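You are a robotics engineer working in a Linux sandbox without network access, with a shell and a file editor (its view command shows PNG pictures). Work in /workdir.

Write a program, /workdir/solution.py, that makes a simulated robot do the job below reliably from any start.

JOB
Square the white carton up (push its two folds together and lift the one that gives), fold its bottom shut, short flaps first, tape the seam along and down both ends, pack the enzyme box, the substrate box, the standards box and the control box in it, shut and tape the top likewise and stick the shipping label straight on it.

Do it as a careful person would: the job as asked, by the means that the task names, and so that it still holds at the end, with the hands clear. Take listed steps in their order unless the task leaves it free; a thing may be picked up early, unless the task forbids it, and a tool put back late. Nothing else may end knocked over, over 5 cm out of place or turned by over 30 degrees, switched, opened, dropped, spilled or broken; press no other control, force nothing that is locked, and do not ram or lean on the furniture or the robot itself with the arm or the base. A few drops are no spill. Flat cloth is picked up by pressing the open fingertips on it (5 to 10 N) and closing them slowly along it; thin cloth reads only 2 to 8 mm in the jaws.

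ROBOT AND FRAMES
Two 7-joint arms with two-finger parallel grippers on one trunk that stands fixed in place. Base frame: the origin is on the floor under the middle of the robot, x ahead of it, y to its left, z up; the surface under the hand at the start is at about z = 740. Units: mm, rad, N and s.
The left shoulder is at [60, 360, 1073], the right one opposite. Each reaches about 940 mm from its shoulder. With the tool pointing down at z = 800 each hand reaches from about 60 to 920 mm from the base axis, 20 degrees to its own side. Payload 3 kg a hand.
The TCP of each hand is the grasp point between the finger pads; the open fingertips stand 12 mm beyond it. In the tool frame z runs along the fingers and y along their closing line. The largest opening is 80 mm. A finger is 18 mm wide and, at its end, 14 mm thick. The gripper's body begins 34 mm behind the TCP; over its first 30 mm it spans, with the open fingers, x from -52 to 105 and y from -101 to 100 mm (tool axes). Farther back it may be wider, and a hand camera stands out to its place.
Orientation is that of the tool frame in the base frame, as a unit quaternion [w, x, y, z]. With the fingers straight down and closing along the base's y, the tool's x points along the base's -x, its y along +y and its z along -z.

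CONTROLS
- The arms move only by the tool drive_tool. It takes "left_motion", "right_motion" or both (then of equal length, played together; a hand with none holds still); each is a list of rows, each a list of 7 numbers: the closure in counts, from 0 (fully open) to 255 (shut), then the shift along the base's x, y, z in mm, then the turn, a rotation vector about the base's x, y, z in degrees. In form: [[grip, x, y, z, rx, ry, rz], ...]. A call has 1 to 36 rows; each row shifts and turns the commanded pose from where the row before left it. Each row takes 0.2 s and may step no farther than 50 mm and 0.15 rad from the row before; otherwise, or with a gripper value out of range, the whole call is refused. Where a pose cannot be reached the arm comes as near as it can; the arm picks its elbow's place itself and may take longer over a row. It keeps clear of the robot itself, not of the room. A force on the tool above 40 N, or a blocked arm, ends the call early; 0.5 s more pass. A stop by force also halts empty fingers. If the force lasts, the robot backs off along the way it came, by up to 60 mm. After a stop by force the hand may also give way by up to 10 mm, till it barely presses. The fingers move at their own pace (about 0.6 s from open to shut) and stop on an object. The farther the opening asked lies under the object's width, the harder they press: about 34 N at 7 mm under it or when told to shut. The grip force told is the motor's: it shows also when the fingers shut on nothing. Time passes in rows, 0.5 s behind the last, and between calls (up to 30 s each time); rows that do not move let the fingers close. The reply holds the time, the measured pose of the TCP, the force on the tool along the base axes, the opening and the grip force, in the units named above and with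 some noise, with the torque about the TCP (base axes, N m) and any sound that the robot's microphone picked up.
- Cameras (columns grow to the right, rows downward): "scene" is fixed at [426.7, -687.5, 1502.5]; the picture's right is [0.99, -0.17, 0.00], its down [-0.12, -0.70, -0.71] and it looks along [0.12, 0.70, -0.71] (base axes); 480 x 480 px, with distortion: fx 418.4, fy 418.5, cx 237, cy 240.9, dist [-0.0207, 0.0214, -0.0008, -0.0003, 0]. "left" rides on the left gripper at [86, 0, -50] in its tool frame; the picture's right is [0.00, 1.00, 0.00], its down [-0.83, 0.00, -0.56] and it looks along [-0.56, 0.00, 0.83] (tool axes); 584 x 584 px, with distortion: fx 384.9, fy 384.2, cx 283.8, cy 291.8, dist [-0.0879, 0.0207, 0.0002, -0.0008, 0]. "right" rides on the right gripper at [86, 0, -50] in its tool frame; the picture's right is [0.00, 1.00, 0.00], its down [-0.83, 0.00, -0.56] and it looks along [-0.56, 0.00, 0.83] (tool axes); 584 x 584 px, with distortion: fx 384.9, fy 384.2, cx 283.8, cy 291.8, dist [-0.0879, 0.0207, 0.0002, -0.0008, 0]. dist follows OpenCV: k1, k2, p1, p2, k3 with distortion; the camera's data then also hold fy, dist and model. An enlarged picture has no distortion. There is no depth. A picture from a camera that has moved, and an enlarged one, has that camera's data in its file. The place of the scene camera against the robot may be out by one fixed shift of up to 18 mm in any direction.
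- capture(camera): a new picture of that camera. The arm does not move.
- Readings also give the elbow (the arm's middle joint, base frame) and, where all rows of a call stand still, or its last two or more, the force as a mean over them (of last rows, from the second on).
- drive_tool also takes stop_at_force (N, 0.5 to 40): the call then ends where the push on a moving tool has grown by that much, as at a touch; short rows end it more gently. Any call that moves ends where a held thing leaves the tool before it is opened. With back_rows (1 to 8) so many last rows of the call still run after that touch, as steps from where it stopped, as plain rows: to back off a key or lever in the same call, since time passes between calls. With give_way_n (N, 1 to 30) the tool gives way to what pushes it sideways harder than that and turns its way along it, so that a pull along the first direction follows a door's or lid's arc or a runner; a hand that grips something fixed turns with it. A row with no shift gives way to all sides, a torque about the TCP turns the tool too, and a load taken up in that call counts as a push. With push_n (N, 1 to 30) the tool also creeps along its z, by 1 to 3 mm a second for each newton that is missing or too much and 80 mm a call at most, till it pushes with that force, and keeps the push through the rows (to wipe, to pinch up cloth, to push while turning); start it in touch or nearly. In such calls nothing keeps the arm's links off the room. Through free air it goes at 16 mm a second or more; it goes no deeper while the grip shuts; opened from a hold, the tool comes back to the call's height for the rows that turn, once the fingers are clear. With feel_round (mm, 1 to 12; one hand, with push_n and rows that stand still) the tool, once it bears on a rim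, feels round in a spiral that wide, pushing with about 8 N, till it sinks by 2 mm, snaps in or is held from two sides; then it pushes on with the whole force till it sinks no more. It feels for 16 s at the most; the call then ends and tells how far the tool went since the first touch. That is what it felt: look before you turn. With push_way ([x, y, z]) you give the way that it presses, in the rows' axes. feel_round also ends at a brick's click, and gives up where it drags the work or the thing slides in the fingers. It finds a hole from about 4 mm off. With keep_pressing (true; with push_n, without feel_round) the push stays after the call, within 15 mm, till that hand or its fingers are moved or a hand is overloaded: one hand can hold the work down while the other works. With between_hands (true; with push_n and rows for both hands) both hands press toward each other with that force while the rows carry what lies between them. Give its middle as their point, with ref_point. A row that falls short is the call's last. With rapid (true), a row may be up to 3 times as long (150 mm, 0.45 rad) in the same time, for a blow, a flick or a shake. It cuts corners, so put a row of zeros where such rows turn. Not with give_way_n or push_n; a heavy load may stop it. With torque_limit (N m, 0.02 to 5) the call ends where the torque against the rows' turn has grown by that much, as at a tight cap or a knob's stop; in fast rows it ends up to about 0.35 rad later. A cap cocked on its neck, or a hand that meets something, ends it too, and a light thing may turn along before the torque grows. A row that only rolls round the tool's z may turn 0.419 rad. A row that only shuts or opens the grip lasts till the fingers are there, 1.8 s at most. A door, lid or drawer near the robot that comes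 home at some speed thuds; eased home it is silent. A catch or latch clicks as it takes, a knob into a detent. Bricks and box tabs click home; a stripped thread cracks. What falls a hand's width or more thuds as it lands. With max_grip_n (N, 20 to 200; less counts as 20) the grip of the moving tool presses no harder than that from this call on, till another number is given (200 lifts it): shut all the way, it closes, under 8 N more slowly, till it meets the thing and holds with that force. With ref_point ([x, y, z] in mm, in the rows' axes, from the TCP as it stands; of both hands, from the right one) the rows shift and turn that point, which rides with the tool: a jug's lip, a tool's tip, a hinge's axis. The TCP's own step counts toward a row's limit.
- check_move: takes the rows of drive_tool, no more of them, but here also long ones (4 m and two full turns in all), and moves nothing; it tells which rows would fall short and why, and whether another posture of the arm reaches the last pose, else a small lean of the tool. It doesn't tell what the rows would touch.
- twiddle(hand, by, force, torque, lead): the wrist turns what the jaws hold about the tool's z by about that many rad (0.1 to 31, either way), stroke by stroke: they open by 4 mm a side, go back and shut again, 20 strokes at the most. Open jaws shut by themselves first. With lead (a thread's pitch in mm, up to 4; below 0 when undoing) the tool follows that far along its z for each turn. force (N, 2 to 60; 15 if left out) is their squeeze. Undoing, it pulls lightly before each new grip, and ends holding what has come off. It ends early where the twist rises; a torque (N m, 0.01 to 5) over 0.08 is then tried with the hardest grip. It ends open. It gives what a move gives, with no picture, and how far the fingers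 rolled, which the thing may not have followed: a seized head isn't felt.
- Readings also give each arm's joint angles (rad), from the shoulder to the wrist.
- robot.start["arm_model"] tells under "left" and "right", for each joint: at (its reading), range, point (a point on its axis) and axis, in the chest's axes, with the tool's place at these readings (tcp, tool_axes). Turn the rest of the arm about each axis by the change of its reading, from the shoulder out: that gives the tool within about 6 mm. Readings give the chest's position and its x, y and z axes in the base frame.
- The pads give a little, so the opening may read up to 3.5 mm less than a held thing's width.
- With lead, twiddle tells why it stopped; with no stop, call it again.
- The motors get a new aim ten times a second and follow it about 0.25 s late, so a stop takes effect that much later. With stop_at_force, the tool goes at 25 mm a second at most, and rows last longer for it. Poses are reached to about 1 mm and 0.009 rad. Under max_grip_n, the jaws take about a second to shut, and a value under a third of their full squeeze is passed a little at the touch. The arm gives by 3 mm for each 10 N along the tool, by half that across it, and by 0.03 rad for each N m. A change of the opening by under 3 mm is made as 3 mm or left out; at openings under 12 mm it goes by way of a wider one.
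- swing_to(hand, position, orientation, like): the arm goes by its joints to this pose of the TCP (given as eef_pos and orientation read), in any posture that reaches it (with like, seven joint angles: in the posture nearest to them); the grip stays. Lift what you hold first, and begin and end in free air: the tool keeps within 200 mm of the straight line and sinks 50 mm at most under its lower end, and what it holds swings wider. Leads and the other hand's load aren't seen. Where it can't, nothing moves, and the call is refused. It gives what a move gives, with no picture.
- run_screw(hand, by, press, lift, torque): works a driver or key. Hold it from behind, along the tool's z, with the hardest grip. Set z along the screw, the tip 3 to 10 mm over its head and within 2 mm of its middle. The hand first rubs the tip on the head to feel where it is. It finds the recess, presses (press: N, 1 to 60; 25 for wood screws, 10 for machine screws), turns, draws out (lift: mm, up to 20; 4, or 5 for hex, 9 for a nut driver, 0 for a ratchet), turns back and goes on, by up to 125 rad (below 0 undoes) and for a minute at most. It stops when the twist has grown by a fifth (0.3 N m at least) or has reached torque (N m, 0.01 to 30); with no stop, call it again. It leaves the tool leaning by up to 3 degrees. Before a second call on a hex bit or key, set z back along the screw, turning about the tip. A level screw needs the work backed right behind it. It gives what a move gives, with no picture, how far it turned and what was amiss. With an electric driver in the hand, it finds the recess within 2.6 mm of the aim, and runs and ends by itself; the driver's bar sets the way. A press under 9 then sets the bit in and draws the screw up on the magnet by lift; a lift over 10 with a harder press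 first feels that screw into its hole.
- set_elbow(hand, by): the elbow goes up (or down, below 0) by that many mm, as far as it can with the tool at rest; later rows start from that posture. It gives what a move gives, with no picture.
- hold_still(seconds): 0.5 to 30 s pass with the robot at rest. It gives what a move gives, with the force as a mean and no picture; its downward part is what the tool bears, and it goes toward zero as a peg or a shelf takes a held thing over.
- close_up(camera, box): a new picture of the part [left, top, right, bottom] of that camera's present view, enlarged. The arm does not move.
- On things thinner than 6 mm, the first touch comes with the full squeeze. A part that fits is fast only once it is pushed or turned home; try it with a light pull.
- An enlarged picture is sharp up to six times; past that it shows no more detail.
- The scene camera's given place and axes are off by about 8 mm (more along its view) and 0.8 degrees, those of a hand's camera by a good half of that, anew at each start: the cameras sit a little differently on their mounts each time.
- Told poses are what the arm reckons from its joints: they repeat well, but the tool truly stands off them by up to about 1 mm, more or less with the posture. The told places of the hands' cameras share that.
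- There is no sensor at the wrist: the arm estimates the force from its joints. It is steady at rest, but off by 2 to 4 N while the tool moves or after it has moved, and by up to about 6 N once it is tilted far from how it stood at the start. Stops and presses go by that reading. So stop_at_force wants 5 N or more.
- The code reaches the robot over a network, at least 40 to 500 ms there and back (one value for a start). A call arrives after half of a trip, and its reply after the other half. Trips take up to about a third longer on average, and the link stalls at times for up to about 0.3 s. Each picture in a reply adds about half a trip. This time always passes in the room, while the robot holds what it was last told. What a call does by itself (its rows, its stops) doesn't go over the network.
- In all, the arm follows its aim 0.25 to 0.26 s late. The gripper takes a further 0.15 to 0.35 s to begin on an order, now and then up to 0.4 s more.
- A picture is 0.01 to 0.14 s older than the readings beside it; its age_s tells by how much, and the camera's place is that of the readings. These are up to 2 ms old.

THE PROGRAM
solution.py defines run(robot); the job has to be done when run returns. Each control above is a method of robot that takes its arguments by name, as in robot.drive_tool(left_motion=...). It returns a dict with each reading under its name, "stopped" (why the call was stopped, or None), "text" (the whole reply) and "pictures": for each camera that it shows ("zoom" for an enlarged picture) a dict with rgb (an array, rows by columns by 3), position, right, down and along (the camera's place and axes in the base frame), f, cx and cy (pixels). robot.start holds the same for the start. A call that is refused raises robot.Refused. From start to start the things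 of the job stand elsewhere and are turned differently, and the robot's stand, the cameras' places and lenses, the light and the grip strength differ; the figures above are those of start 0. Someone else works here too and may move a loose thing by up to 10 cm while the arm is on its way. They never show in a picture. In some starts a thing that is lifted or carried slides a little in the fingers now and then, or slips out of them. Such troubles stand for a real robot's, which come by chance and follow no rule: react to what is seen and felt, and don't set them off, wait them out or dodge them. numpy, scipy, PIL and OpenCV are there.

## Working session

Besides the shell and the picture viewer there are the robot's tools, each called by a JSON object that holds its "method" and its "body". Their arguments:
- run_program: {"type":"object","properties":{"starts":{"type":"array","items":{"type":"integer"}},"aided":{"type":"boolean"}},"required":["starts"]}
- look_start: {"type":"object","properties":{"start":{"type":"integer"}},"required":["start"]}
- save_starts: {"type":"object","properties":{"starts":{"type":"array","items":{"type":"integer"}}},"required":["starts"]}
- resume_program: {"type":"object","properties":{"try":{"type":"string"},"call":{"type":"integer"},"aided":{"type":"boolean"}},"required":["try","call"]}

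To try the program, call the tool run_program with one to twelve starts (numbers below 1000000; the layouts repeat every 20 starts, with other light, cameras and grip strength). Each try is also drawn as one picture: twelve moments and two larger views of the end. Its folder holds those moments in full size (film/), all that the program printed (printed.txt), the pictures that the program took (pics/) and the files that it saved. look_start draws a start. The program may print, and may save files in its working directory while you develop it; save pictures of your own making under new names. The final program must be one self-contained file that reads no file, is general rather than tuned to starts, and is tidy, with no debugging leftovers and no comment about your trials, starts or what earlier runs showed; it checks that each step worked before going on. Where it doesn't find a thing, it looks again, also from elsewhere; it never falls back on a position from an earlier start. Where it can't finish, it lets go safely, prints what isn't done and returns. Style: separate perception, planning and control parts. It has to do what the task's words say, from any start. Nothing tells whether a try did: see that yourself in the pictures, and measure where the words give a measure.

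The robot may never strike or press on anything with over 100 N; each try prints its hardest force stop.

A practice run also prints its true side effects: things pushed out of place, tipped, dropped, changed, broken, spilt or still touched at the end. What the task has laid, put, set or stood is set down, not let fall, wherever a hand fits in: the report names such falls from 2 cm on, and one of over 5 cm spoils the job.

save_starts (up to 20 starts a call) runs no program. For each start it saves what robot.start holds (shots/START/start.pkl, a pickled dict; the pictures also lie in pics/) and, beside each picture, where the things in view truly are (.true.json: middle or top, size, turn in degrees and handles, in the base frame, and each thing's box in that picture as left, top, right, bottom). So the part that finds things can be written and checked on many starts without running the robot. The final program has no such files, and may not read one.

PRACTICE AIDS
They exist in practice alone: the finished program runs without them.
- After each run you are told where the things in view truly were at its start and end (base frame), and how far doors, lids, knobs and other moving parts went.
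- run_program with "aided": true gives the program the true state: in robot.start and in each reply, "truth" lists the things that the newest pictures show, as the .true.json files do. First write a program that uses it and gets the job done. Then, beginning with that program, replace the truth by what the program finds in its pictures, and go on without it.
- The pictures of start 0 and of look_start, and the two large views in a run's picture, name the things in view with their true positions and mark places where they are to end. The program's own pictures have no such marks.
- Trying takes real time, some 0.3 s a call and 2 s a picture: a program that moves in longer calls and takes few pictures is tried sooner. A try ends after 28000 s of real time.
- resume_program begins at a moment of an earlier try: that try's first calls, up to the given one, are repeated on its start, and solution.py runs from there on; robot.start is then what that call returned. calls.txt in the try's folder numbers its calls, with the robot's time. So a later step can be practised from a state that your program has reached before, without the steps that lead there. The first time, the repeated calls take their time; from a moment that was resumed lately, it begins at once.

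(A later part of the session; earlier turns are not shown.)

```bash
cd /workdir && cat src/plan.py
```

```text
# ======================================================================================
# Planning
# ======================================================================================

Pose = namedtuple("Pose", "p R opening", defaults=(None, None, None))   # None: as it is
DOWN = frame(-Z, Y)
HAND_ON_GUN = DOWN @ rot(Y, 20)
LABEL_ACROSS = 43.0     # the label goes on the middle of the left flap
PAD = 12.0      # the fingertips stand this far beyond the TCP


def shifted(pose, shift):
    return pose._replace(p=pose.p + shift)


def opened(pose, opening):
    return pose._replace(opening=opening)


def leaning(out, angle):
    """Fingers down with the camera on the side `out`, the hand leaning that way."""
    return frame(-Z * cos(angle) - out * sin(angle), np.cross(-Z, out))


def touching(point, R, tool_point, opening=None):
    """The pose that brings a point of the tool to a point of the room."""
    return Pose(point - R @ vec(tool_point), R, opening)


def fingertips_on(point, normal, R, opening):
    """The pose in which the rounded fingertips just touch a surface."""
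    return touching(point + 5 * normal, R, (-4, 0, 7), opening)


def press_pose(point, out, lean, opening):
    """Fingertips on a level surface."""
    return touching(point + 5 * Z, leaning(out, lean), (4, 0, 7), opening)


def viewing(eye, target, out=None):
    """The pose from which the hand's camera at `eye` looks at `target`, fingers out of the way."""
    look = unit(vec(target) - vec(eye))
    out = unit(-look * (1, 1, 0)) if out is None else out
    R = frame(look, np.cross(-Z, out)) @ rot(Y, CAMERA_TILT)
    return touching(vec(eye), R, CAMERA_IN_TOOL, 80)


def survey_poses(ahead):
    """Pairs of poses that show the whole table to both cameras from well different sides."""
    views = [((470, 330, 1290), (610, 330, 740), 0), ((520, 130, 1270), (600, 20, 740), -60),
             ((600, 400, 1170), (680, 100, 780), -105), ((420, 330, 1130), (720, 170, 780), 35),
             ((540, 440, 1290), (680, 470, 740), 15)]

    def view(index, side):
        eye, target, yaw = views[index]
        mirror = vec(1, side, 1)
        return viewing(mirror * eye + ahead * X, mirror * target + ahead * X, rot(Z, yaw * side) @ -X)

    return [(view(i, 1), view(j, -1)) for i, j in ((0, 1), (3, 2), (2, 0), (1, 3), (4, 4))]


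def carton_view_poses(middle, other=False):
    """The left camera over the left side, the right one over the far right corner; or else both
    from higher up and nearer the robot."""
    foot = vec(max(middle[0], 520), middle[1], TABLE_Z)
    eyes = ((-130, 200, 500), (20, -280, 500)) if other else ((-80, 270, 410), (170, -240, 410))
    return {hand: viewing(foot + eye, middle) for hand, eye in zip(HANDS, eyes)}


def end_view_poses(carton):
    """The left camera on the near wall, the right one on the far wall."""
    return {"left": viewing(carton.lid(-235, 170, 190), carton.lid(-60, 0, -30)),
            "right": viewing(carton.lid(225, -210, 200), carton.lid(60, 0, -30))}


def inside_view_pose(carton):
    return viewing(carton.at(0, 45, 390), carton.at(), carton.across)


@dataclass
class Workplace:
    """Where on the table the steps are done, clear of the leaflet and of the gun."""
    table: Table
    gun: Gun

    @property
    def free_from(self):
        return self.gun.at(*GUN_ROLL)[1] + GUN_ROLL_RADIUS

    @property
    def standing(self):
        y, foot = max(self.free_from + 170, 60), self.table.leaflet_foot
        back = min(foot.at(0, y + aside - foot.y)[0] for aside in (-100, 30))
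        return Place(max(self.table.front + 137, np.clip(back - 250, 460, 520)), y, 0)

    @property
    def lying(self):
        return Place(max(self.table.front + 140, 520), self.free_from + 382, 0)

    @property
    def squared(self):
        return replace(self.lying, y=min(self.lying.y, self.standing.y))

    @property
    def slots(self):
        """Where the boxes wait, clear of the work and turned as the packing hand needs them."""
        first = max(380, self.table.front + 50)
        return [Place(first + 84 * i, self.table.left - 52, 100) for i in range(len(BOX_SIZES))]


def footprint_gap(place, half_sizes, box):
    """The gap between a rectangle on the table and a box."""
    grid = np.linspace(-0.5, 0.5, 9)
    points = box.to_base([(u * box.size[0], v * box.size[1], 0) for u in grid for v in grid])
    beyond = np.abs(place.to_own(points)[:, :2]) - half_sizes
    return np.min(np.linalg.norm(np.maximum(beyond, 0), axis=1) + np.minimum(beyond.max(1), 0))


def room_for(name, place, boxes):
    """The room left round a box and the fingers that hold it, were it put at this place."""
    length, width, _ = boxes[name].size
    return min(footprint_gap(place, half_sizes, box)
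               for other, box in boxes.items() if other != name
               for half_sizes in ((length / 2, width / 2), (9, width / 2 + 24)))


def next_parking_move(workplace, boxes):
    """The next box to move and where to; None once each lies in a slot."""
    def lies_in(box, slot):
        return box.near(slot, 8, 10, 180)

    waiting = [n for n, b in boxes.items() if not any(lies_in(b, s) for s in workplace.slots)]
    if not waiting:
        return None
    waiting.sort(key=lambda name: -boxes[name].y)
    for name in waiting:
        free = [slot for slot in workplace.slots if room_for(name, slot, boxes) > 4]
        if free:
            return name, min(free, key=lambda slot: abs(slot.x - boxes[name].x))
    aside = [replace(slot, y=slot.y - shift) for slot in workplace.slots for shift in (100, 140)]
    return waiting[0], max(aside, key=lambda place: room_for(waiting[0], place, boxes))


def forward_pull(workplace, tube, boxes, name):
    """How a box has to be slid before the hand fits between it and what stands at the back of
    the table; None if it needn't be."""
    box = boxes[name]
    ahead = np.abs(vec(cos(box.yaw), sin(box.yaw)))
    limit = workplace.table.front + 495
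    if box.y < workplace.table.left - 230:
        limit = min(limit, max(workplace.table.front + 425, box.x + ahead @ box.size[:2] / 2 + 55))
    excess = box.x + ahead @ (18, 101) - limit
    if excess <= 0:
        return None

    def room(pull):
        moved = replace(box, x=box.x + pull[0], y=box.y + pull[1])
        flat = Place(*tube.at(0, -85)[:2], tube.yaw)
        return min(25 - abs(pull[1]) / 100, room_for(name, moved, boxes),
                   footprint_gap(flat, (136, 205), moved))

    return max((vec(-1, aside, 0) * (excess + 6) for aside in np.linspace(-1, 1, 5)), key=room)


def box_grasp(place, size, floor=0.0):
    """Straight from above and across the box, with the wrist well within its range."""
    middle = heading(place.at() - SHOULDER["left"]) + 40
    yaw = middle + wrap(place.yaw - middle, 180)
    return Pose(place.at(up=floor + size[2] - 5), rot(Z, yaw) @ DOWN, size[1] + 20)


def laying_down_path(box):
    """For a box on its end: the grasp, and the way on which it comes to lie on the same spot."""
    height, width, length = box.size
    end = Pose(box.at(up=height / 2 + 7) - box.leftwards * (length / 2 - 12), leaning(box.leftwards, -32))
    grasp = Pose(box.at(up=length - 12) + 6 * box.leftwards, leaning(box.leftwards, 40), width + 22)
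    return grasp, [Pose(grasp.p + 8 * Z), shifted(end, 25 * Z), end]


@dataclass
class Berth:
    """A box's place in the carton: its row (0 is the near one), how far across, and how high."""
    row: int
    across: float
    floor: float = 0.0

    @property
    def tcp_across(self):
        return np.interp(self.across, (-23, 39, 48), (0, 26, 30))

    @property
    def lean(self):
        """How far the hand leans to the right, so that its camera clears the left wall."""
        return np.interp(self.across, (-23, 39, 48), (22, 33, 35))


BERTHS = {"enzyme": Berth(0, -23), "substrate": Berth(0, 39), "standards": Berth(1, -25), "control": Berth(1, 48)}


def free_berth(carton, name, size, packed):
    """The free berth nearest to the box's own; if there is none, one on top of another box."""
    def is_free(berth):
        place = Place(*carton.at((-19 - size[1] / 2, 6)[berth.row], berth.across)[:2], carton.yaw)
        return all(footprint_gap(place, (size[1] / 2, size[0] / 2), box) > -1 for box in packed)

    own, leftmost = BERTHS[name], 82 - size[0] // 2
    berths = [Berth(row, across) for row in (own.row, 1 - own.row)
              for across in sorted(range(-25, leftmost + 1), key=lambda across: abs(across - own.across))]
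    if free := next(filter(is_free, berths), None):
        return free
    under = min(packed, key=lambda box: abs(carton.to_own(box.at())[0] - 6))
    return Berth(1, np.clip(carton.to_own(under.at())[1], -25, leftmost), under.size[2])


def packing_grasp(box, berth):
    """Leaning and off the box's middle, as the hand has to stand in the carton."""
    point = box.at(up=box.size[2] - 2) + box.leftwards * (berth.tcp_across - berth.across)
    return Pose(point, leaning(box.leftwards, -berth.lean), box.size[1] + 22)


def packing_pose(carton, size, berth):
    """Where the box is let go. The hand fits only into the carton's middle, so the near row is
    set down on an edge, leaning outwards, and settles as the fingers open."""
    _, width, height = size
    R = leaning(carton.across, -berth.lean)
    if berth.row == 1:
        return Pose(carton.at(6, berth.tcp_across, 2 + height + berth.floor), R)
    tip = rot(carton.across, 25)
    edge = carton.at(-21, berth.tcp_across, 4.5)
    return Pose(edge + tip @ (Z * (height - 2) - carton.along * width / 2), tip @ R)


def nudging_path(carton, name, box):
    """Finger moves that push a box of the near row out of the way of the next, as far as is still needed."""
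    def pose(along, across, up, lean, opening):
        return Pose(carton.at(along, across, up), leaning(carton.across, -lean), opening)

    far_side, left_side, _ = carton.to_own(box.to_base(CORNERS * box.size / 2)).max(0)
    across, lean, widest = (0, 20, 45) if BERTHS[name].across < 0 else (34, 36, 65)
    path = []
    if -widest / 2 < far_side < -11:
        path += [pose(4, across, 75, lean, 0)] * 3
        path += [pose(4, across, 40, lean, w) for w in (0, *range(15, widest + 1, 10), widest, 30)]
        path += [pose(4, across, 75, lean, 30)]
    if name == "enzyme" and far_side < -11 and -5 < left_side < 22:
        aside = [(36, 75, 36), (36, 75, 36), (36, 40, 36), (-2, 40, 19), (8, 40, 24), (8, 75, 24)]
        path += [pose(-6, *numbers, 70) for numbers in aside]
    return path


def dragging_poses(tube, up):
    """Both hands' fingertips on the flat carton."""
    R = rot(Z, tube.yaw) @ DOWN
    return [Pose(tube.at(35, across, PAD + up), R, 60) for across in (50, -220)]


def fold_stop_pose(tube, corner, gap=0.0):
    """The left fingertips against the fold that stays on the table."""
    risen = np.clip((corner - 30) / 50, 0, 1)
    point = tube.at(0, np.interp(corner, (2, 45, 88), (119, 122, 126)) + gap, 8) + tube.wall_direction(corner) * 38 * risen
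    return touching(point, leaning(tube.across, 39 * risen), (-9, 0, 6), 50)


def fold_lift_pose(tube, corner, gap=0.0):
    """The right hand with the edge of one pad in the crease of the fold that gives; a flat pad
    would have no lever on it. Towards square its other fingertip comes down on the upper wall."""
    R = rot(tube.along, np.interp(corner, (20, 60), (12, 9))) @ frame(-Z, tube.across)
    push = np.interp(corner, (2, 45, 88), (3.5, 1, -2)) - gap
    point = (tube.at(0, push - 120, np.interp(corner, (30, 70), (CARD + 0.5, -3)))
             + tube.wall_direction(corner) * 170)
    return touching(point, R, (0, -40, PAD), 80)


def upper_wall_pose(tube, corner, up):
    """That other fingertip on the upper wall."""
    R = rot(tube.along, np.interp(corner, (95, 110), (9, 0))) @ frame(-Z, tube.across)
    point = tube.at(0, -43, 2 * CARD + up) + tube.wall_direction(corner) * 170
    return touching(point, R, (0, 40, PAD), 80)


def standing_up_path(tube, goal):
    """Holding the upper bottom flap: roll the carton onto its top, and turn and slide it."""
    R = rot(Z, 5) @ frame(tube.along, -Z)
    edge = tube.at(135, -170 * cos(tube.corner), 1)
    arm = -255 * tube.along + 174 * Z
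    middle, path = edge - tube.along * 137, []
    for progress in np.linspace(0, 1, 51):
        angle, share = np.interp(progress, (0, 0.6), (0, 90)), np.interp(progress, (0.3, 1), (0, 1))
        roll, turn = rot(tube.across, angle), rot(Z, share * (goal.yaw - tube.yaw - 90))
        rolled = edge - tube.along * 225 * sin(angle) + roll @ arm
        path.append(Pose(middle + share * (goal.at(up=1) - middle) + turn @ (rolled - middle), turn @ roll @ R))
    return path


def spreading_pose(carton, side, angle, reach=68.0, gap=0.0):
    """Fingertips inside the long flap on this side (1 left, -1 right)."""
    out = carton.across * side
    direction, outer = flap_axes(out, angle)
    point = carton.at(0, side * HALF_WIDTH, carton.rim) + direction * reach - outer * (CARD / 2 + gap)
    return touching(point, leaning(out, 10), (8, 0, 9), 60)


def near_flap_opening_pose(carton, angle, reach=68.0, gap=0.0):
    """The back of the shut right hand's finger inside the near flap."""
    direction, outer = flap_axes(-carton.along, angle)
    R = leaning(-carton.across, 8)
    point = carton.at(-HALF_LENGTH, -15, carton.rim - CARD) + direction * reach - outer * (CARD / 2 + gap)
    return touching(point, R, (0, -14 * np.sign(R[:, 1] @ carton.along), PAD), 0)


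def long_flap_pose(carton, side, along, angle, gap=0.0):
    """Fingertips outside the long flap on this side."""
    out = carton.across * side
    direction, outer = flap_axes(out, angle)
    point = (carton.at(along, side * HALF_WIDTH, carton.rim) + outer * (CARD / 2 + gap)
             + direction * np.interp(angle, (-45, 90), (75, 52)))
    first_lean = 65 if carton.rim == RIM_BOTTOM_UP else 50
    return fingertips_on(point, outer, leaning(out, np.interp(angle, (-45, 60), (first_lean, 35))), 70)


def short_flap_pose(carton, end, angle, reach=50.0, gap=0.0):
    """The inner finger of an open hand outside the short flap at this end (1 far, -1 near)."""
    out = carton.along * end
    direction, outer = flap_axes(out, angle)
    R = leaning(carton.across * end, -8)
    inner = -np.sign(R[:, 1] @ out)
    hinge = carton.at(end * HALF_LENGTH, 0, carton.rim - CARD) + outer * (CARD / 2 + gap)
    if angle < 90:
        point = hinge + direction * (reach + 14) + outer * np.interp(angle, (0, 15), (5, 0))
        if angle < 0:       # the flap leans out, so its edge bears on the finger's back
            point = hinge + direction * FLAP + out * 5 + (reach + 14 - FLAP) * Z
        return touching(point, R, (-9, inner * 54, PAD), 80)
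    reach = min(reach, 36 / max(-cos(angle), 1e-3))     # keeps the hand's body over the rim
    return touching(hinge + direction * reach, R, (-9, inner * 40, PAD), 80)


def holding_down_path(carton):
    """One finger on each long flap, closing in as they go down so that the carton isn't shoved."""
    return [press_pose(carton.lid(-75, 0, 65 * cos(angle)), -carton.along, 15,
                       2 * (HALF_WIDTH - 65 * sin(min(angle + 4, 90)))) for angle in range(48, 91, 2)]


def squeezing_pose(carton, side, middle, roll, gap, turn=0.0):
    """Fingertips on a long wall of the carton, which is rolled about the line between them."""
    out, droop, yaw = carton.across * side, np.interp(roll, (0, 90, 180), (45, 0, -20)), rot(Z, turn)
    R = rot(carton.across, roll) @ leaning(out, 90 - droop)
    reach = HALF_WIDTH + CARD / 2 + 5 + gap + 4 * abs(sin(droop))
    return touching(middle + yaw @ out * reach, yaw @ R, (0, 0, 7), 80)


def turning_poses(carton, up):
    """Both hands' fingertips on opposite corners of the shut carton."""
    return [press_pose(carton.lid(75 * side, 58 * side, up), rot(Z, 50) @ carton.along * side, 0, 10)
            for side in (1, -1)]


def gun_grasp(gun):
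    return Pose(gun.at(*GUN_GRIP), rot(Z, gun.yaw) @ HAND_ON_GUN, 60)


def gun_raising_path(gun, home):
    """Stands the gun up on its roller, at its own place; lifted flat, it would pivot in the pads."""
    lying = rot(Z, gun.yaw)
    spin = Rotation.from_matrix(frame(-Y, X) @ lying.T).as_rotvec()
    path = []
    for share in np.linspace(0, 1, 31):
        R = Rotation.from_rotvec(spin * share).as_matrix() @ lying
        height = np.interp(share, (0.8, 1), (0, 25)) - ((GUN_ROLLER_RIMS - GUN_GRIP) @ R[2]).min()
        path.append(Pose(gun.towards(home, share).at(*GUN_GRIP[:2], height), R @ HAND_ON_GUN))
    return path


def gun_relaying_path(gun, goal):
    """For a fallen gun: held by the handle's end, it swings down between the pads as it is lifted,
    and swings flat again as it is laid at the goal. The first pose is the grasp."""
    def hand_yaw(lying, flip):
        closing = rot(Z, lying.yaw) @ lying.tilt @ (Z if gun.on_edge else Y)
        return 15 + wrap(heading(closing) - 90 + flip - 15)

    def arc(lying, leans):
        end, R = lying.to_base(GUN_HANDLE_END), rot(Z, hand_yaw(lying, best_flip)) @ DOWN
        ahead = (lying.to_base(GUN_ROLLER) - end) @ lying.along + 6
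        foot = vec(*end[:2], TABLE_Z) + ahead * lying.along
        spokes = np.linspace(end + 5 * Z - foot, 292 * Z, 31)
        lengths = np.linspace(np.linalg.norm(spokes[0]), 292, 31)
        return [Pose(foot + unit(spoke) * length, rot(lying.across, -lean) @ R)
                for spoke, length, lean in zip(spokes, lengths, np.interp(range(31), (0, 15), leans))]

    best_flip = min((0, 180), key=lambda flip: max(abs(hand_yaw(lying, flip) - 15) for lying in (gun, goal)))
    up, down = arc(gun, (0, 0)), arc(goal, (10, 50))[::-1]
    plumb = rot(gun.across, 28) @ up[-1].R      # the pads' friction would keep the gun aslant
    twists = np.linspace(0, hand_yaw(goal, best_flip) - hand_yaw(gun, best_flip), 5)
    return [*up, *(Pose(goal.at(0, -20, 300), rot(Z, twist) @ plumb) for twist in twists), *down]


def gun_sliding_path(gun, goal):
    """Open fingertips on the roll of a gun that lies flat, the hand's narrow side to the carton."""
    R = rot(Z, 90 - 0.6 * (goal.yaw - gun.yaw) - gun.yaw) @ DOWN
    return [Pose(vec(*place.to_base(GUN_ROLL)[:2], TABLE_Z + GUN_ROLL[2] + PAD), rot(Z, place.yaw) @ R, 50)
            for place in (gun.towards(goal, share) for share in np.linspace(0, 1, 12))]


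def gun_tipping_path(gun, goal):
    """For a gun on edge, which can't swing flat between the pads: it is stood on its tape at the
    goal and tilted till it will come down on its plate."""
    standing = Gun(*goal.at(10, -12)[:2], goal.yaw, "tape")
    path = gun_relaying_path(gun, standing)
    last, axes = path[-1], rot(Z, standing.yaw) @ standing.tilt
    for angle in range(0, 50, 5):
        turn = rot(Z, -angle) @ rot(standing.along, angle)
        height = 6 - ((GUN_TAPE - GUN_HANDLE_END) @ (turn @ axes)[2]).min()
        path.append(Pose(vec(*last.p[:2], TABLE_Z + height), turn @ last.R))
    return path


def gun_view_pose(gun):
    if gun.rest == "plate" and abs(gun.yaw) < 45:
        return opened(shifted(gun_grasp(gun), 220 * Z), 80)
    return viewing(gun.at(up=400) - 100 * X, gun.at())


def gun_twist(widening):
    """How far the handle stands askew between the pads, from how much it has forced them open."""
    angles = np.arange(30.0)
    return np.interp(widening, GUN_HANDLE_WIDTH * (1 / cos(angles) - 1) + 18 * sin(angles) / cos(angles), angles)


def taping_pose(carton, along, up, lean=0.0, twist=0.0):
    """The gun's roller over the seam, its upright handle leaning towards the robot."""
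    def leant(angle):
        return rot(carton.across, -angle) @ frame(-carton.across, carton.along)

    grip = carton.lid(along, 0, up) - leant(lean) @ (GUN_ROLLER - GUN_GRIP)
    return Pose(grip, leant(lean + twist) @ HAND_ON_GUN)


@dataclass
class LabelGrip:
    """How the right hand pinches the label's free end: with its camera on the left (side 1) or
    on the right, and swung round the closing line so that the arm has room."""
    side: int
    swing: float

    @classmethod
    def suited_to(cls, label):
        end = label.at(-LABEL_LENGTH / 2)
        side = 1 if wrap(label.yaw - heading(end - SHOULDER["right"])) > 8 else -1
        return cls(side, np.interp(level_distance(end, SHOULDER["right"]), (350, 500), (36, 25)))

    def plane(self, direction, pitch):
        return frame(direction * cos(pitch) - Z * sin(pitch), self.side * Z)

    def pose(self, point, direction, pitch, back=0.0):
        """The TCP `back` behind the point, the pinched end sloping down along `direction`."""
        plane = self.plane(direction, pitch)
        return Pose(point - plane[:, 2] * back, plane @ rot(Y, self.swing))

    @property
    def carton_yaw(self):
        """How the carton has to stand for the wrist to lay the label as it took it."""
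        return 80 if self.side > 0 else 0

    def over(self, carton, along, up, pitch):
        return self.pose(carton.lid(along, LABEL_ACROSS, up), carton.along, pitch)

    def pressing_pose(self, carton, along, up):
        """The left fingertips on the label, the hand leaning away from the right one."""
        out = carton.along if self.side > 0 else rot(Z, 40) @ carton.along
        return press_pose(carton.lid(along, LABEL_ACROSS, up), out, 24, 10)
```

```bash
cd /workdir && cat src/base.py
```

```text
"""Sets up a flat carton, packs four boxes in it, tapes it shut and labels it.

Parts: geometry, perception (pictures -> places), planning (places -> tool poses) and control
(arm motions and the checked steps of the job). Lengths are in mm and angles in degrees.
"""
import itertools
from collections import namedtuple
from contextlib import contextmanager, suppress
from dataclasses import dataclass, replace
from functools import cached_property, partial

import cv2
import numpy as np
from scipy import ndimage, optimize
from scipy.spatial.transform import Rotation

# ======================================================================================
# Geometry
# ======================================================================================

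X, Y, Z = np.eye(3)
CORNERS = np.array(list(itertools.product((-1.0, 1.0), repeat=3)))
HANDS = ("left", "right")
SHOULDER = {"left": np.array([60.0, 360, 1073]), "right": np.array([60.0, -360, 1073])}
CAMERA_IN_TOOL, CAMERA_TILT = np.array([86.0, 0, -50]), 34.2
TABLE_Z = 740.0
TABLE_WIDTH = 1200.0

CARD = 3.5                                  # thickness of the card
HALF_LENGTH, HALF_WIDTH = 121.75, 86.75     # carton's middle to the middle of its walls
WALL, FLAP = 101.0, 85.5
RIM_BOTTOM_UP, RIM_UPRIGHT = 187.0, 102.75  # hinges of the upper long flaps over the table
BOX_SIZES = {"enzyme": (70, 45, 36), "substrate": (80, 50, 38),
             "standards": (75, 42, 34), "control": (60, 40, 32)}
LABEL_LENGTH, LABEL_WIDTH, FEEDER_HEIGHT = 114.0, 76.0, 75.0
LABEL_OVERHANG = 24.0                       # free end that stands out over the feeder
TAIL = 43.0                                 # how far the tape gun runs down each end wall


class Trouble(Exception):
    """A step did not go as planned."""


class NotSeen(Trouble):
    """The pictures don't show the thing."""


def vec(*parts):
    return np.array(parts if len(parts) > 1 else parts[0], float)


def unit(v):
    return vec(v) / np.linalg.norm(v, axis=-1, keepdims=True)


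def sin(angle):
    return np.sin(np.radians(angle))


def cos(angle):
    return np.cos(np.radians(angle))


def wrap(angle, period=360):
    return (angle + period / 2) % period - period / 2


def heading(v):
    return np.degrees(np.arctan2(v[1], v[0]))


def level_distance(a, b):
    return np.hypot(a[0] - b[0], a[1] - b[1])


def rot(axis, angle):
    return Rotation.from_rotvec(unit(axis) * np.radians(angle)).as_matrix()


def frame(z, y):
    """The rotation whose z axis is z and whose y axis is nearest to y."""
    z = unit(z)
    y = unit(y - z * np.dot(y, z))
    return np.column_stack([np.cross(y, z), y, z])


def flap_axes(out, angle):
    """A flap's direction from its hinge and the normal of its outer face."""
    return Z * cos(angle) - out * sin(angle), out * cos(angle) + Z * sin(angle)


def circle(middle, radius):
    return vec([middle + radius * vec(cos(a), sin(a), 0) for a in range(0, 360, 8)])


# The tape gun as it lies on its side plate: x from its handle to its roller, z up from the table.
GUN_GRIP, GUN_HANDLE_END, GUN_HANDLE_WIDTH = vec(-45, -18, 41.5), vec(-132, -18, 31), 22.0
GUN_ROLLER = vec(141.5, -50.5, 29)
GUN_ROLL, GUN_ROLL_RADIUS = vec(36.3, 9, 54), 54.0
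GUN_HUB = circle(GUN_ROLL, 35.3)
GUN_HANDLE = (CORNERS[:, None] * (59.4, 4.9, 10.4) + (-87.6, -18, 30.7)
              + 5.4 * unit([c for c in itertools.product((-1, 0, 1), repeat=3) if any(c)])).reshape(-1, 3)
GUN_ROLLER_RIMS = np.vstack([circle(GUN_ROLLER + up * Z, 12) for up in (-29, 25)])
GUN_ROLL_RIMS = np.vstack([circle(GUN_ROLL + up * Z, GUN_ROLL_RADIUS) for up in (-50, 0)])
GUN_PLATE = vec((-38, -31, 0), (-38, 22, 0), (64, 22, 0), (145, -47, 0), (141, -58, 0), (57, -47, 0))
GUN_TAPE = np.vstack([GUN_ROLL_RIMS, GUN_ROLLER_RIMS])
# The parts that it can rest on, and how it is then rolled and pitched.
GUN_RESTS = {"plate": (0, 0), "hub": (180, 0), "roll": (-90, 21.7), "tape": (-90, -49), "roller": (90, 6.6)}

PLACE = ("x", "y", "yaw")


@dataclass
class Place:
    """Where a thing is on the table; `along` and `across` are its own x and y."""
    x: float
    y: float
    yaw: float

    @property
    def along(self):
        return vec(cos(self.yaw), sin(self.yaw), 0)

    @property
    def across(self):
        return vec(-sin(self.yaw), cos(self.yaw), 0)

    def at(self, along=0.0, across=0.0, up=0.0):
        return vec(self.x, self.y, TABLE_Z + up) + self.along * along + self.across * across

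    def to_base(self, points):
        return self.at() + np.asarray(points) @ rot(Z, self.yaw).T

    def to_own(self, points):
        return (points - self.at()) @ rot(Z, self.yaw)

    def towards(self, other, share=1.0):
        """The same thing moved to another place, or part of the way."""
        return replace(self, **{name: getattr(self, name) * (1 - share) + getattr(other, name) * share
                                for name in PLACE})

    def near(self, other, distance, angle, period=360):
        return (level_distance(self.at(), other.at()) < distance
                and abs(wrap(self.yaw - other.yaw, period)) < angle)


@dataclass
class Box(Place):
    """A box; its size is length, width and height as it lies."""
    size: tuple

    @property
    def on_end(self):
        return self.size[2] == max(self.size)

    @property
    def leftwards(self):
        return self.along * np.sign(self.along[1])


@dataclass
class Gun(Place):
    """The tape gun, and the part of it that it rests on."""
    rest: str = "plate"

    @property
    def on_edge(self):
        return self.rest not in ("plate", "hub")

    @property
    def tilt(self):
        roll, pitch = GUN_RESTS[self.rest]
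        return rot(Y, -pitch) @ rot(X, roll)

    def to_base(self, points):
        return super().to_base(points @ self.tilt.T - Z * (GUN_TAPE @ self.tilt[2]).min())


@dataclass
class Tube(Place):
    """The carton lying on its front wall, `along` from bottom to top; flat at a corner of 0."""
    corner: float = 2.0

    @property
    def flat(self):
        return self.corner < 10

    def wall_direction(self, corner):
        return -self.across * cos(corner) + Z * sin(corner)


@dataclass
class Carton(Place):
    """The standing carton, `along` its seam. Its upper flaps stand up at 0 and are shut at 90."""
    rim: float = RIM_UPRIGHT
    left: float = 0.0
    right: float = 0.0
    near_flap: float = 0.0
    far_flap: float = 0.0
    skew: float = 0.0

    @property
    def shut(self):
        return min(self.left, self.right) > 85

    def holds(self, points):
        return (abs(self.to_own(points)[..., :2]) < (HALF_LENGTH + 12, HALF_WIDTH + 12)).all(-1)

    def lid(self, along=0.0, across=0.0, up=0.0):
        """A point given from the middle of the shut upper face."""
        return self.at(along, across, self.rim + CARD / 2 + up)


@dataclass
class Table:
    front: float
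    left: float
    leaflet_foot: Place

    def holds(self, points):
        """Which points lie over the part of the table in front of the rolls at its back."""
        return (abs(points[..., :2] - (self.front + 250, self.left - TABLE_WIDTH / 2)) < (258, TABLE_WIDTH / 2 + 25)).all(-1)
```

{"method": "resume_program", "body": {"try": "074_start21", "call": 169, "aided": true}}

```text
start 21: the program ran to its end; ended at 932 s after 170 calls; force stops 0; side effects: none; picture: runs/081_start21/film.png
truly, at the start (base frame, mm): white carton middle [468.0, 221.0, 742.0], turned -98.0 degrees; enzyme box middle [671.0, 436.0, 758.0], turned 124.0 degrees; white carton inside top [424.0, 227.0, 828.0], turned -98.0 degrees; substrate box middle [463.0, 581.0, 759.0], turned 0.0 degrees; standards box middle [654.0, 558.0, 757.0], turned 118.0 degrees; control box middle [480.0, 407.0, 756.0], turned 175.0 degrees; shipping label middle [565.0, -347.0, 815.0], turned -78.0 degrees; white carton back wall middle [445.0, 52.0, 752.0], turned to 178.0 degrees (shut 90.0, open 0.0); white carton back top flap middle [538.0, 39.0, 752.0], turned to 0.0 degrees (shut 90.0, open 0.0); white carton back bottom flap middle [352.0, 65.0, 752.0], turned to 0.0 degrees (shut 90.0, open 0.0); white carton front top flap middle [561.0, 208.0, 742.0], turned to 0.0 degrees (shut 90.0, open 0.0); white carton left wall middle [473.0, 255.0, 749.0], turned to 2.0 degrees (shut 90.0, open 0.0); white carton left top flap middle [562.0, 243.0, 749.0], turned to 0.0 degrees (shut 90.0, open 0.0); blue tape gun middle [486.0, -157.0, 769.0], turned -5.0 degrees; white carton front bottom flap middle [375.0, 233.0, 742.0], turned to 0.0 degrees (shut 90.0, open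 0.0); white carton left bottom flap middle [383.0, 268.0, 749.0], turned to 0.0 degrees (shut 90.0, open 0.0)
truly, at the end (base frame, mm): white carton middle [445.0, 180.0, 876.0], turned 178.0 degrees; enzyme box middle [548.0, 646.0, 758.0], turned 100.0 degrees; white carton inside top [443.0, 93.0, 921.0], turned 178.0 degrees; substrate box middle [463.0, 648.0, 759.0], turned 100.0 degrees; standards box middle [633.0, 647.0, 757.0], turned 99.0 degrees; control box middle [381.0, 649.0, 756.0], turned -80.0 degrees; shipping label middle [565.0, -347.0, 815.0], turned -78.0 degrees; white carton back bottom flap middle [435.0, 41.0, 954.0], turned to 52.1 degrees (shut 90.0, open 0.0); white carton back wall middle [434.0, 7.0, 876.0], turned to 92.3 degrees (shut 90.0, open 0.0); white carton left bottom flap middle [518.0, 93.0, 923.0], turned to 90.5 degrees (shut 90.0, open 0.0); blue tape gun middle [576.0, -203.0, 789.0], turned -170.0 degrees; white carton right bottom flap middle [361.0, 94.0, 923.0], turned to 90.6 degrees (shut 90.0, open 0.0); white carton left wall middle [561.0, 90.0, 876.0], turned to 87.7 degrees (shut 90.0, open 0.0); white carton front bottom flap middle [444.0, 146.0, 954.0], turned to 52.2 degrees (shut 90.0, open 0.0); white carton back top flap middle [434.0, 7.0, 783.0], turned to 1.0 degrees (shut 90.0, open 0.0); white carton right wall middle [318.0, 97.0, 876.0], turned to 87.7 degrees (shut 90.0, open 0.0)
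truly, parts that move: white carton back wall turns from 90 (shut) to 0 (open) degrees: 178 at the start, 92.2 to 178 on the way, 92.3 at the end; white carton back top flap turns from 90 (shut) to 0 (open) degrees: 0 at the start, 0 to 1.2 on the way, 1 at the end; white carton back bottom flap turns from 90 (shut) to 0 (open) degrees: 0 at the start, 0 to 52.6 on the way, 52.1 at the end; white carton front top flap turns from 90 (shut) to 0 (open) degrees: 0 at the start, 0 to 1 on the way, 1 at the end; white carton left wall turns from 90 (shut) to 0 (open) degrees: 2 at the start, 2 to 87.8 on the way, 87.7 at the end; white carton left top flap turns from 90 (shut) to 0 (open) degrees: 0 at the start, 0 to 0 on the way, -0 at the end; white carton front bottom flap turns from 90 (shut) to 0 (open) degrees: 0 at the start, 0 to 52.6 on the way, 52.2 at the end; white carton left bottom flap turns from 90 (shut) to 0 (open) degrees: 0 at the start, 0 to 90.5 on the way, 90.5 at the end
dropped 191
the arm stopped: stopped in row 5 (right hand): the held thing left the tool; the commanded pose is now the measured one
dropped 227
dropped 274
dropped 312
AGAIN tape1 338 row 29 (right hand): the held thing left the tool
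FAILED tape1
```

```bash
cd /workdir && ./p 081_start21 | cut -c1-200; cat v; R=081_start21 F=scene N=6 ./v 3 480
```

```text
tape1 170 422.1
  176 gun  484.8 -156.5 -4.9 plate  s0.00 {'plate': (0.85)} 
  180 carton  456.7 76.7 0.0 187.0 53.6 52.9 90.4 91.3 -2.0  s0.65  
  swing 183 right [-1.0, -0.5, 0.7, 2.4, 0.4, 1.1, -0.5]
  heard 189 thud
dropped 191
  195 gun  428.8 -130.4 -184.7 roll  s0.00 {'plate': (0.24), 'hub': (0.27), 'roll': (0.77), 'tape': (0.38), 'roller': (0.64)} 
  197 gun  428.8 -130.4 -184.7 roll  s0.00 {'plate': (0.23), 'hub': (0.2), 'roll': (0.85), 'tape': (0.44), 'roller': (0.7)} 
  200 relay l[2 3 0]w80.0q0.6,-0.5,-0.7,2.4,-0.3,1.1,0.1 r[ 1  0 -1]w34.0q-0.2,0.6,0.5,2.2,-0.7,0.4,0.9 
  205 relaid l[1 0 2]w80.0q0.6,-0.5,-0.7,2.4,-0.4,1.1,0.1 r[ 1  0 -5]w33.8q1.9,-0.7,-1.5,2.8,-2.4,0.6,0.2 
  211 gun  511.9 -142.0 -6.7 plate  s0.00 {'plate': (0.85)} 
  213 gun  512.3 -142.0 -6.7 plate  s0.00 {'plate': (0.85)} 
  217 carton  456.8 76.9 0.1 187.0 53.9 53.1 90.4 91.3 -2.3  s0.65  
  heard 224 thud
  STOP 224 stopped in row 5 (right hand): the held thing left the tool; the commanded pose is now the [ 480.  432. 1077.] [ 438. -169. 1164.]
the arm stopped: stopped in row 5 (right hand): the held thing left the tool; the commanded pose is now the measured one
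dropped 227
  231 gun  500.3 -73.7 -178.3 plate  s0.00 {'plate': (0.78)} 
  233 gun  500.2 -73.6 -178.1 plate  s0.00 {'plate': (0.85)} 
  246 gun  487.3 -127.4 -172.9 plate  s0.00 {'plate': (0.85)} 
  249 relay l[1 2 2]w80.0q0.6,-0.5,-0.7,2.4,-0.4,1.1,0.1 r[1 0 0]w21.9q0.2,0.7,0.2,1.9,-0.3,0.6,0.5 
  254 relaid l[1 1 1]w80.0q0.6,-0.5,-0.7,2.4,-0.4,1.1,0.1 r[-1  0  6]w21.9q0.8,0.3,-0.4,2.7,-1.5,-0.0,-1.1 
  260 gun  490.0 -157.9 -5.3 plate  s0.00 {'plate': (0.86)} 
  264 carton  436.1 74.5 -5.0 187.0 52.5 51.5 90.4 91.3 -2.1  s0.71  
dropped 274
  278 gun  396.9 -123.7 171.6 roll  s0.00 {'plate': (0.25), 'hub': (0.25), 'roll': (0.78), 'tape': (0.35), 'roller': (0.74)} 
  280 gun  397.0 -124.3 172.1 roll  s0.00 {'plate': (0.24), 'hub': (0.2), 'roll': (0.84), 'tape': (0.46), 'roller': (0.69)} 
  283 relay l[1 2 1]w80.0q0.6,-0.5,-0.7,2.4,-0.4,1.1,0.1 r[ 0 -1  2]w34.0q0.0,0.5,0.3,2.3,-0.4,0.3,-2.3 
  288 relaid l[1 1 3]w80.0q0.6,-0.5,-0.7,2.4,-0.4,1.1,0.1 r[ 1  1 -2]w33.8q-0.7,-0.9,1.7,2.8,2.4,0.6,-0.1 
  294 gun  511.5 -137.9 -4.6 plate  s0.00 {'plate': (0.85)} 
  296 gun  511.8 -138.1 -4.6 plate  s0.00 {'plate': (0.85)} 
  swing 301 left [1.1, -0.8, -0.8, 2.5, -0.3, 1.2, -1.0]
  301 carton  436.0 74.5 -5.0 187.0 53.0 51.4 90.4 91.3 -2.1  s0.69  
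  swing 304 right [-0.9, -0.5, 0.7, 2.4, 0.3, 1.1, -0.4]
  heard 310 thud
dropped 312
  316 gun  597.9 -90.0 167.9 plate  s0.00 {'plate': (0.86)} 
  318 gun  598.1 -90.1 167.9 plate  s0.00 {'plate': (0.85)} 
  swing 330 right [-1.1, -0.6, 0.8, 2.4, 0.5, 1.2, -0.5]
  332 gun  496.0 -147.6 174.7 plate  s0.00 {'plate': (0.86)} 
  335 relay l[1 2 0]w80.0q0.6,-0.5,-0.7,2.4,-0.3,1.1,0.1 r[-1  0  1]w21.9q0.1,0.7,0.3,2.0,-0.3,0.6,-2.5 
  STOP 336 stopped in row 29 (right hand): the held thing left the tool; the commanded pose is now th [ 480.  432. 1080.] [ 484. -128.  996.]
AGAIN tape1 338 row 29 (right hand): the held thing left the tool
  338  l[3 2 0]w80.0q0.6,-0.5,-0.7,2.4,-0.3,1.1,0.1 r[-2  0  0]w69.5q0.1,-0.2,0.4,2.3,0.1,1.0,-2.6 
FAILED tape1
#!/bin/bash
# v [cols size] : montage of the last run's pictures (regex filter in $F, run dir in $R)
cd /workdir/runs; d=${R:-$(ls -d * | sort -n | tail -1)}; cd $d*/pics
python3 /workdir/tmp/mont.py /workdir/tmp/m1.jpg ${1:-4} ${2:-400} $(ls *.png | grep -v ^000 | grep -E "${F:-.}" | sort -n | tail -${N:-24})
```

View /workdir/tmp/m1.jpg

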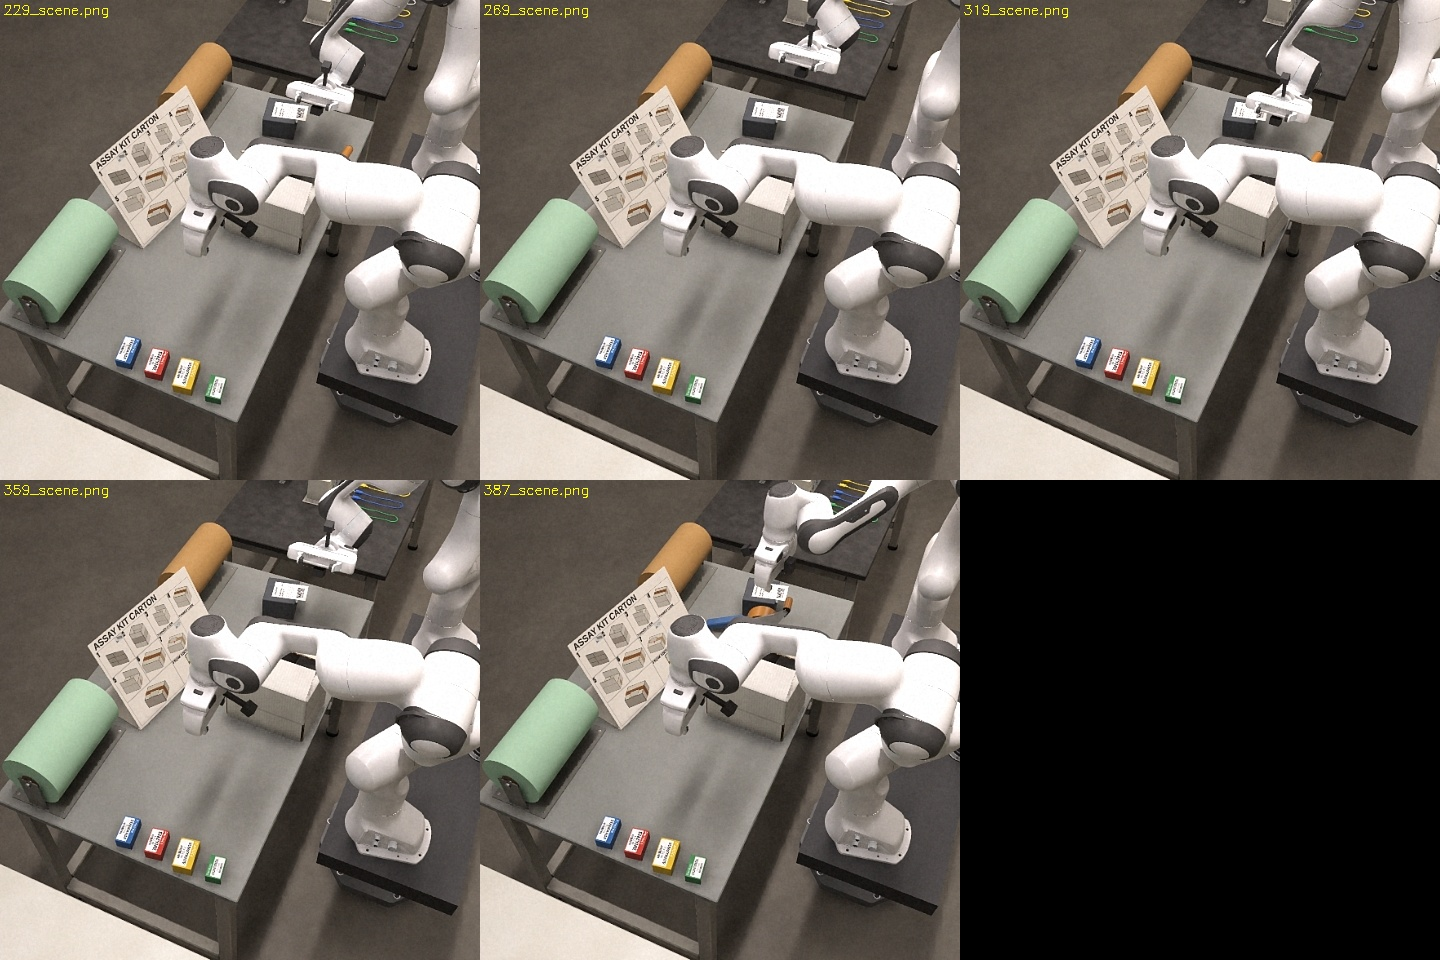

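```bash
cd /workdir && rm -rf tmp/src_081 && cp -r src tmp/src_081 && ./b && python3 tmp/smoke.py
```

```text
smoke ok 523
```

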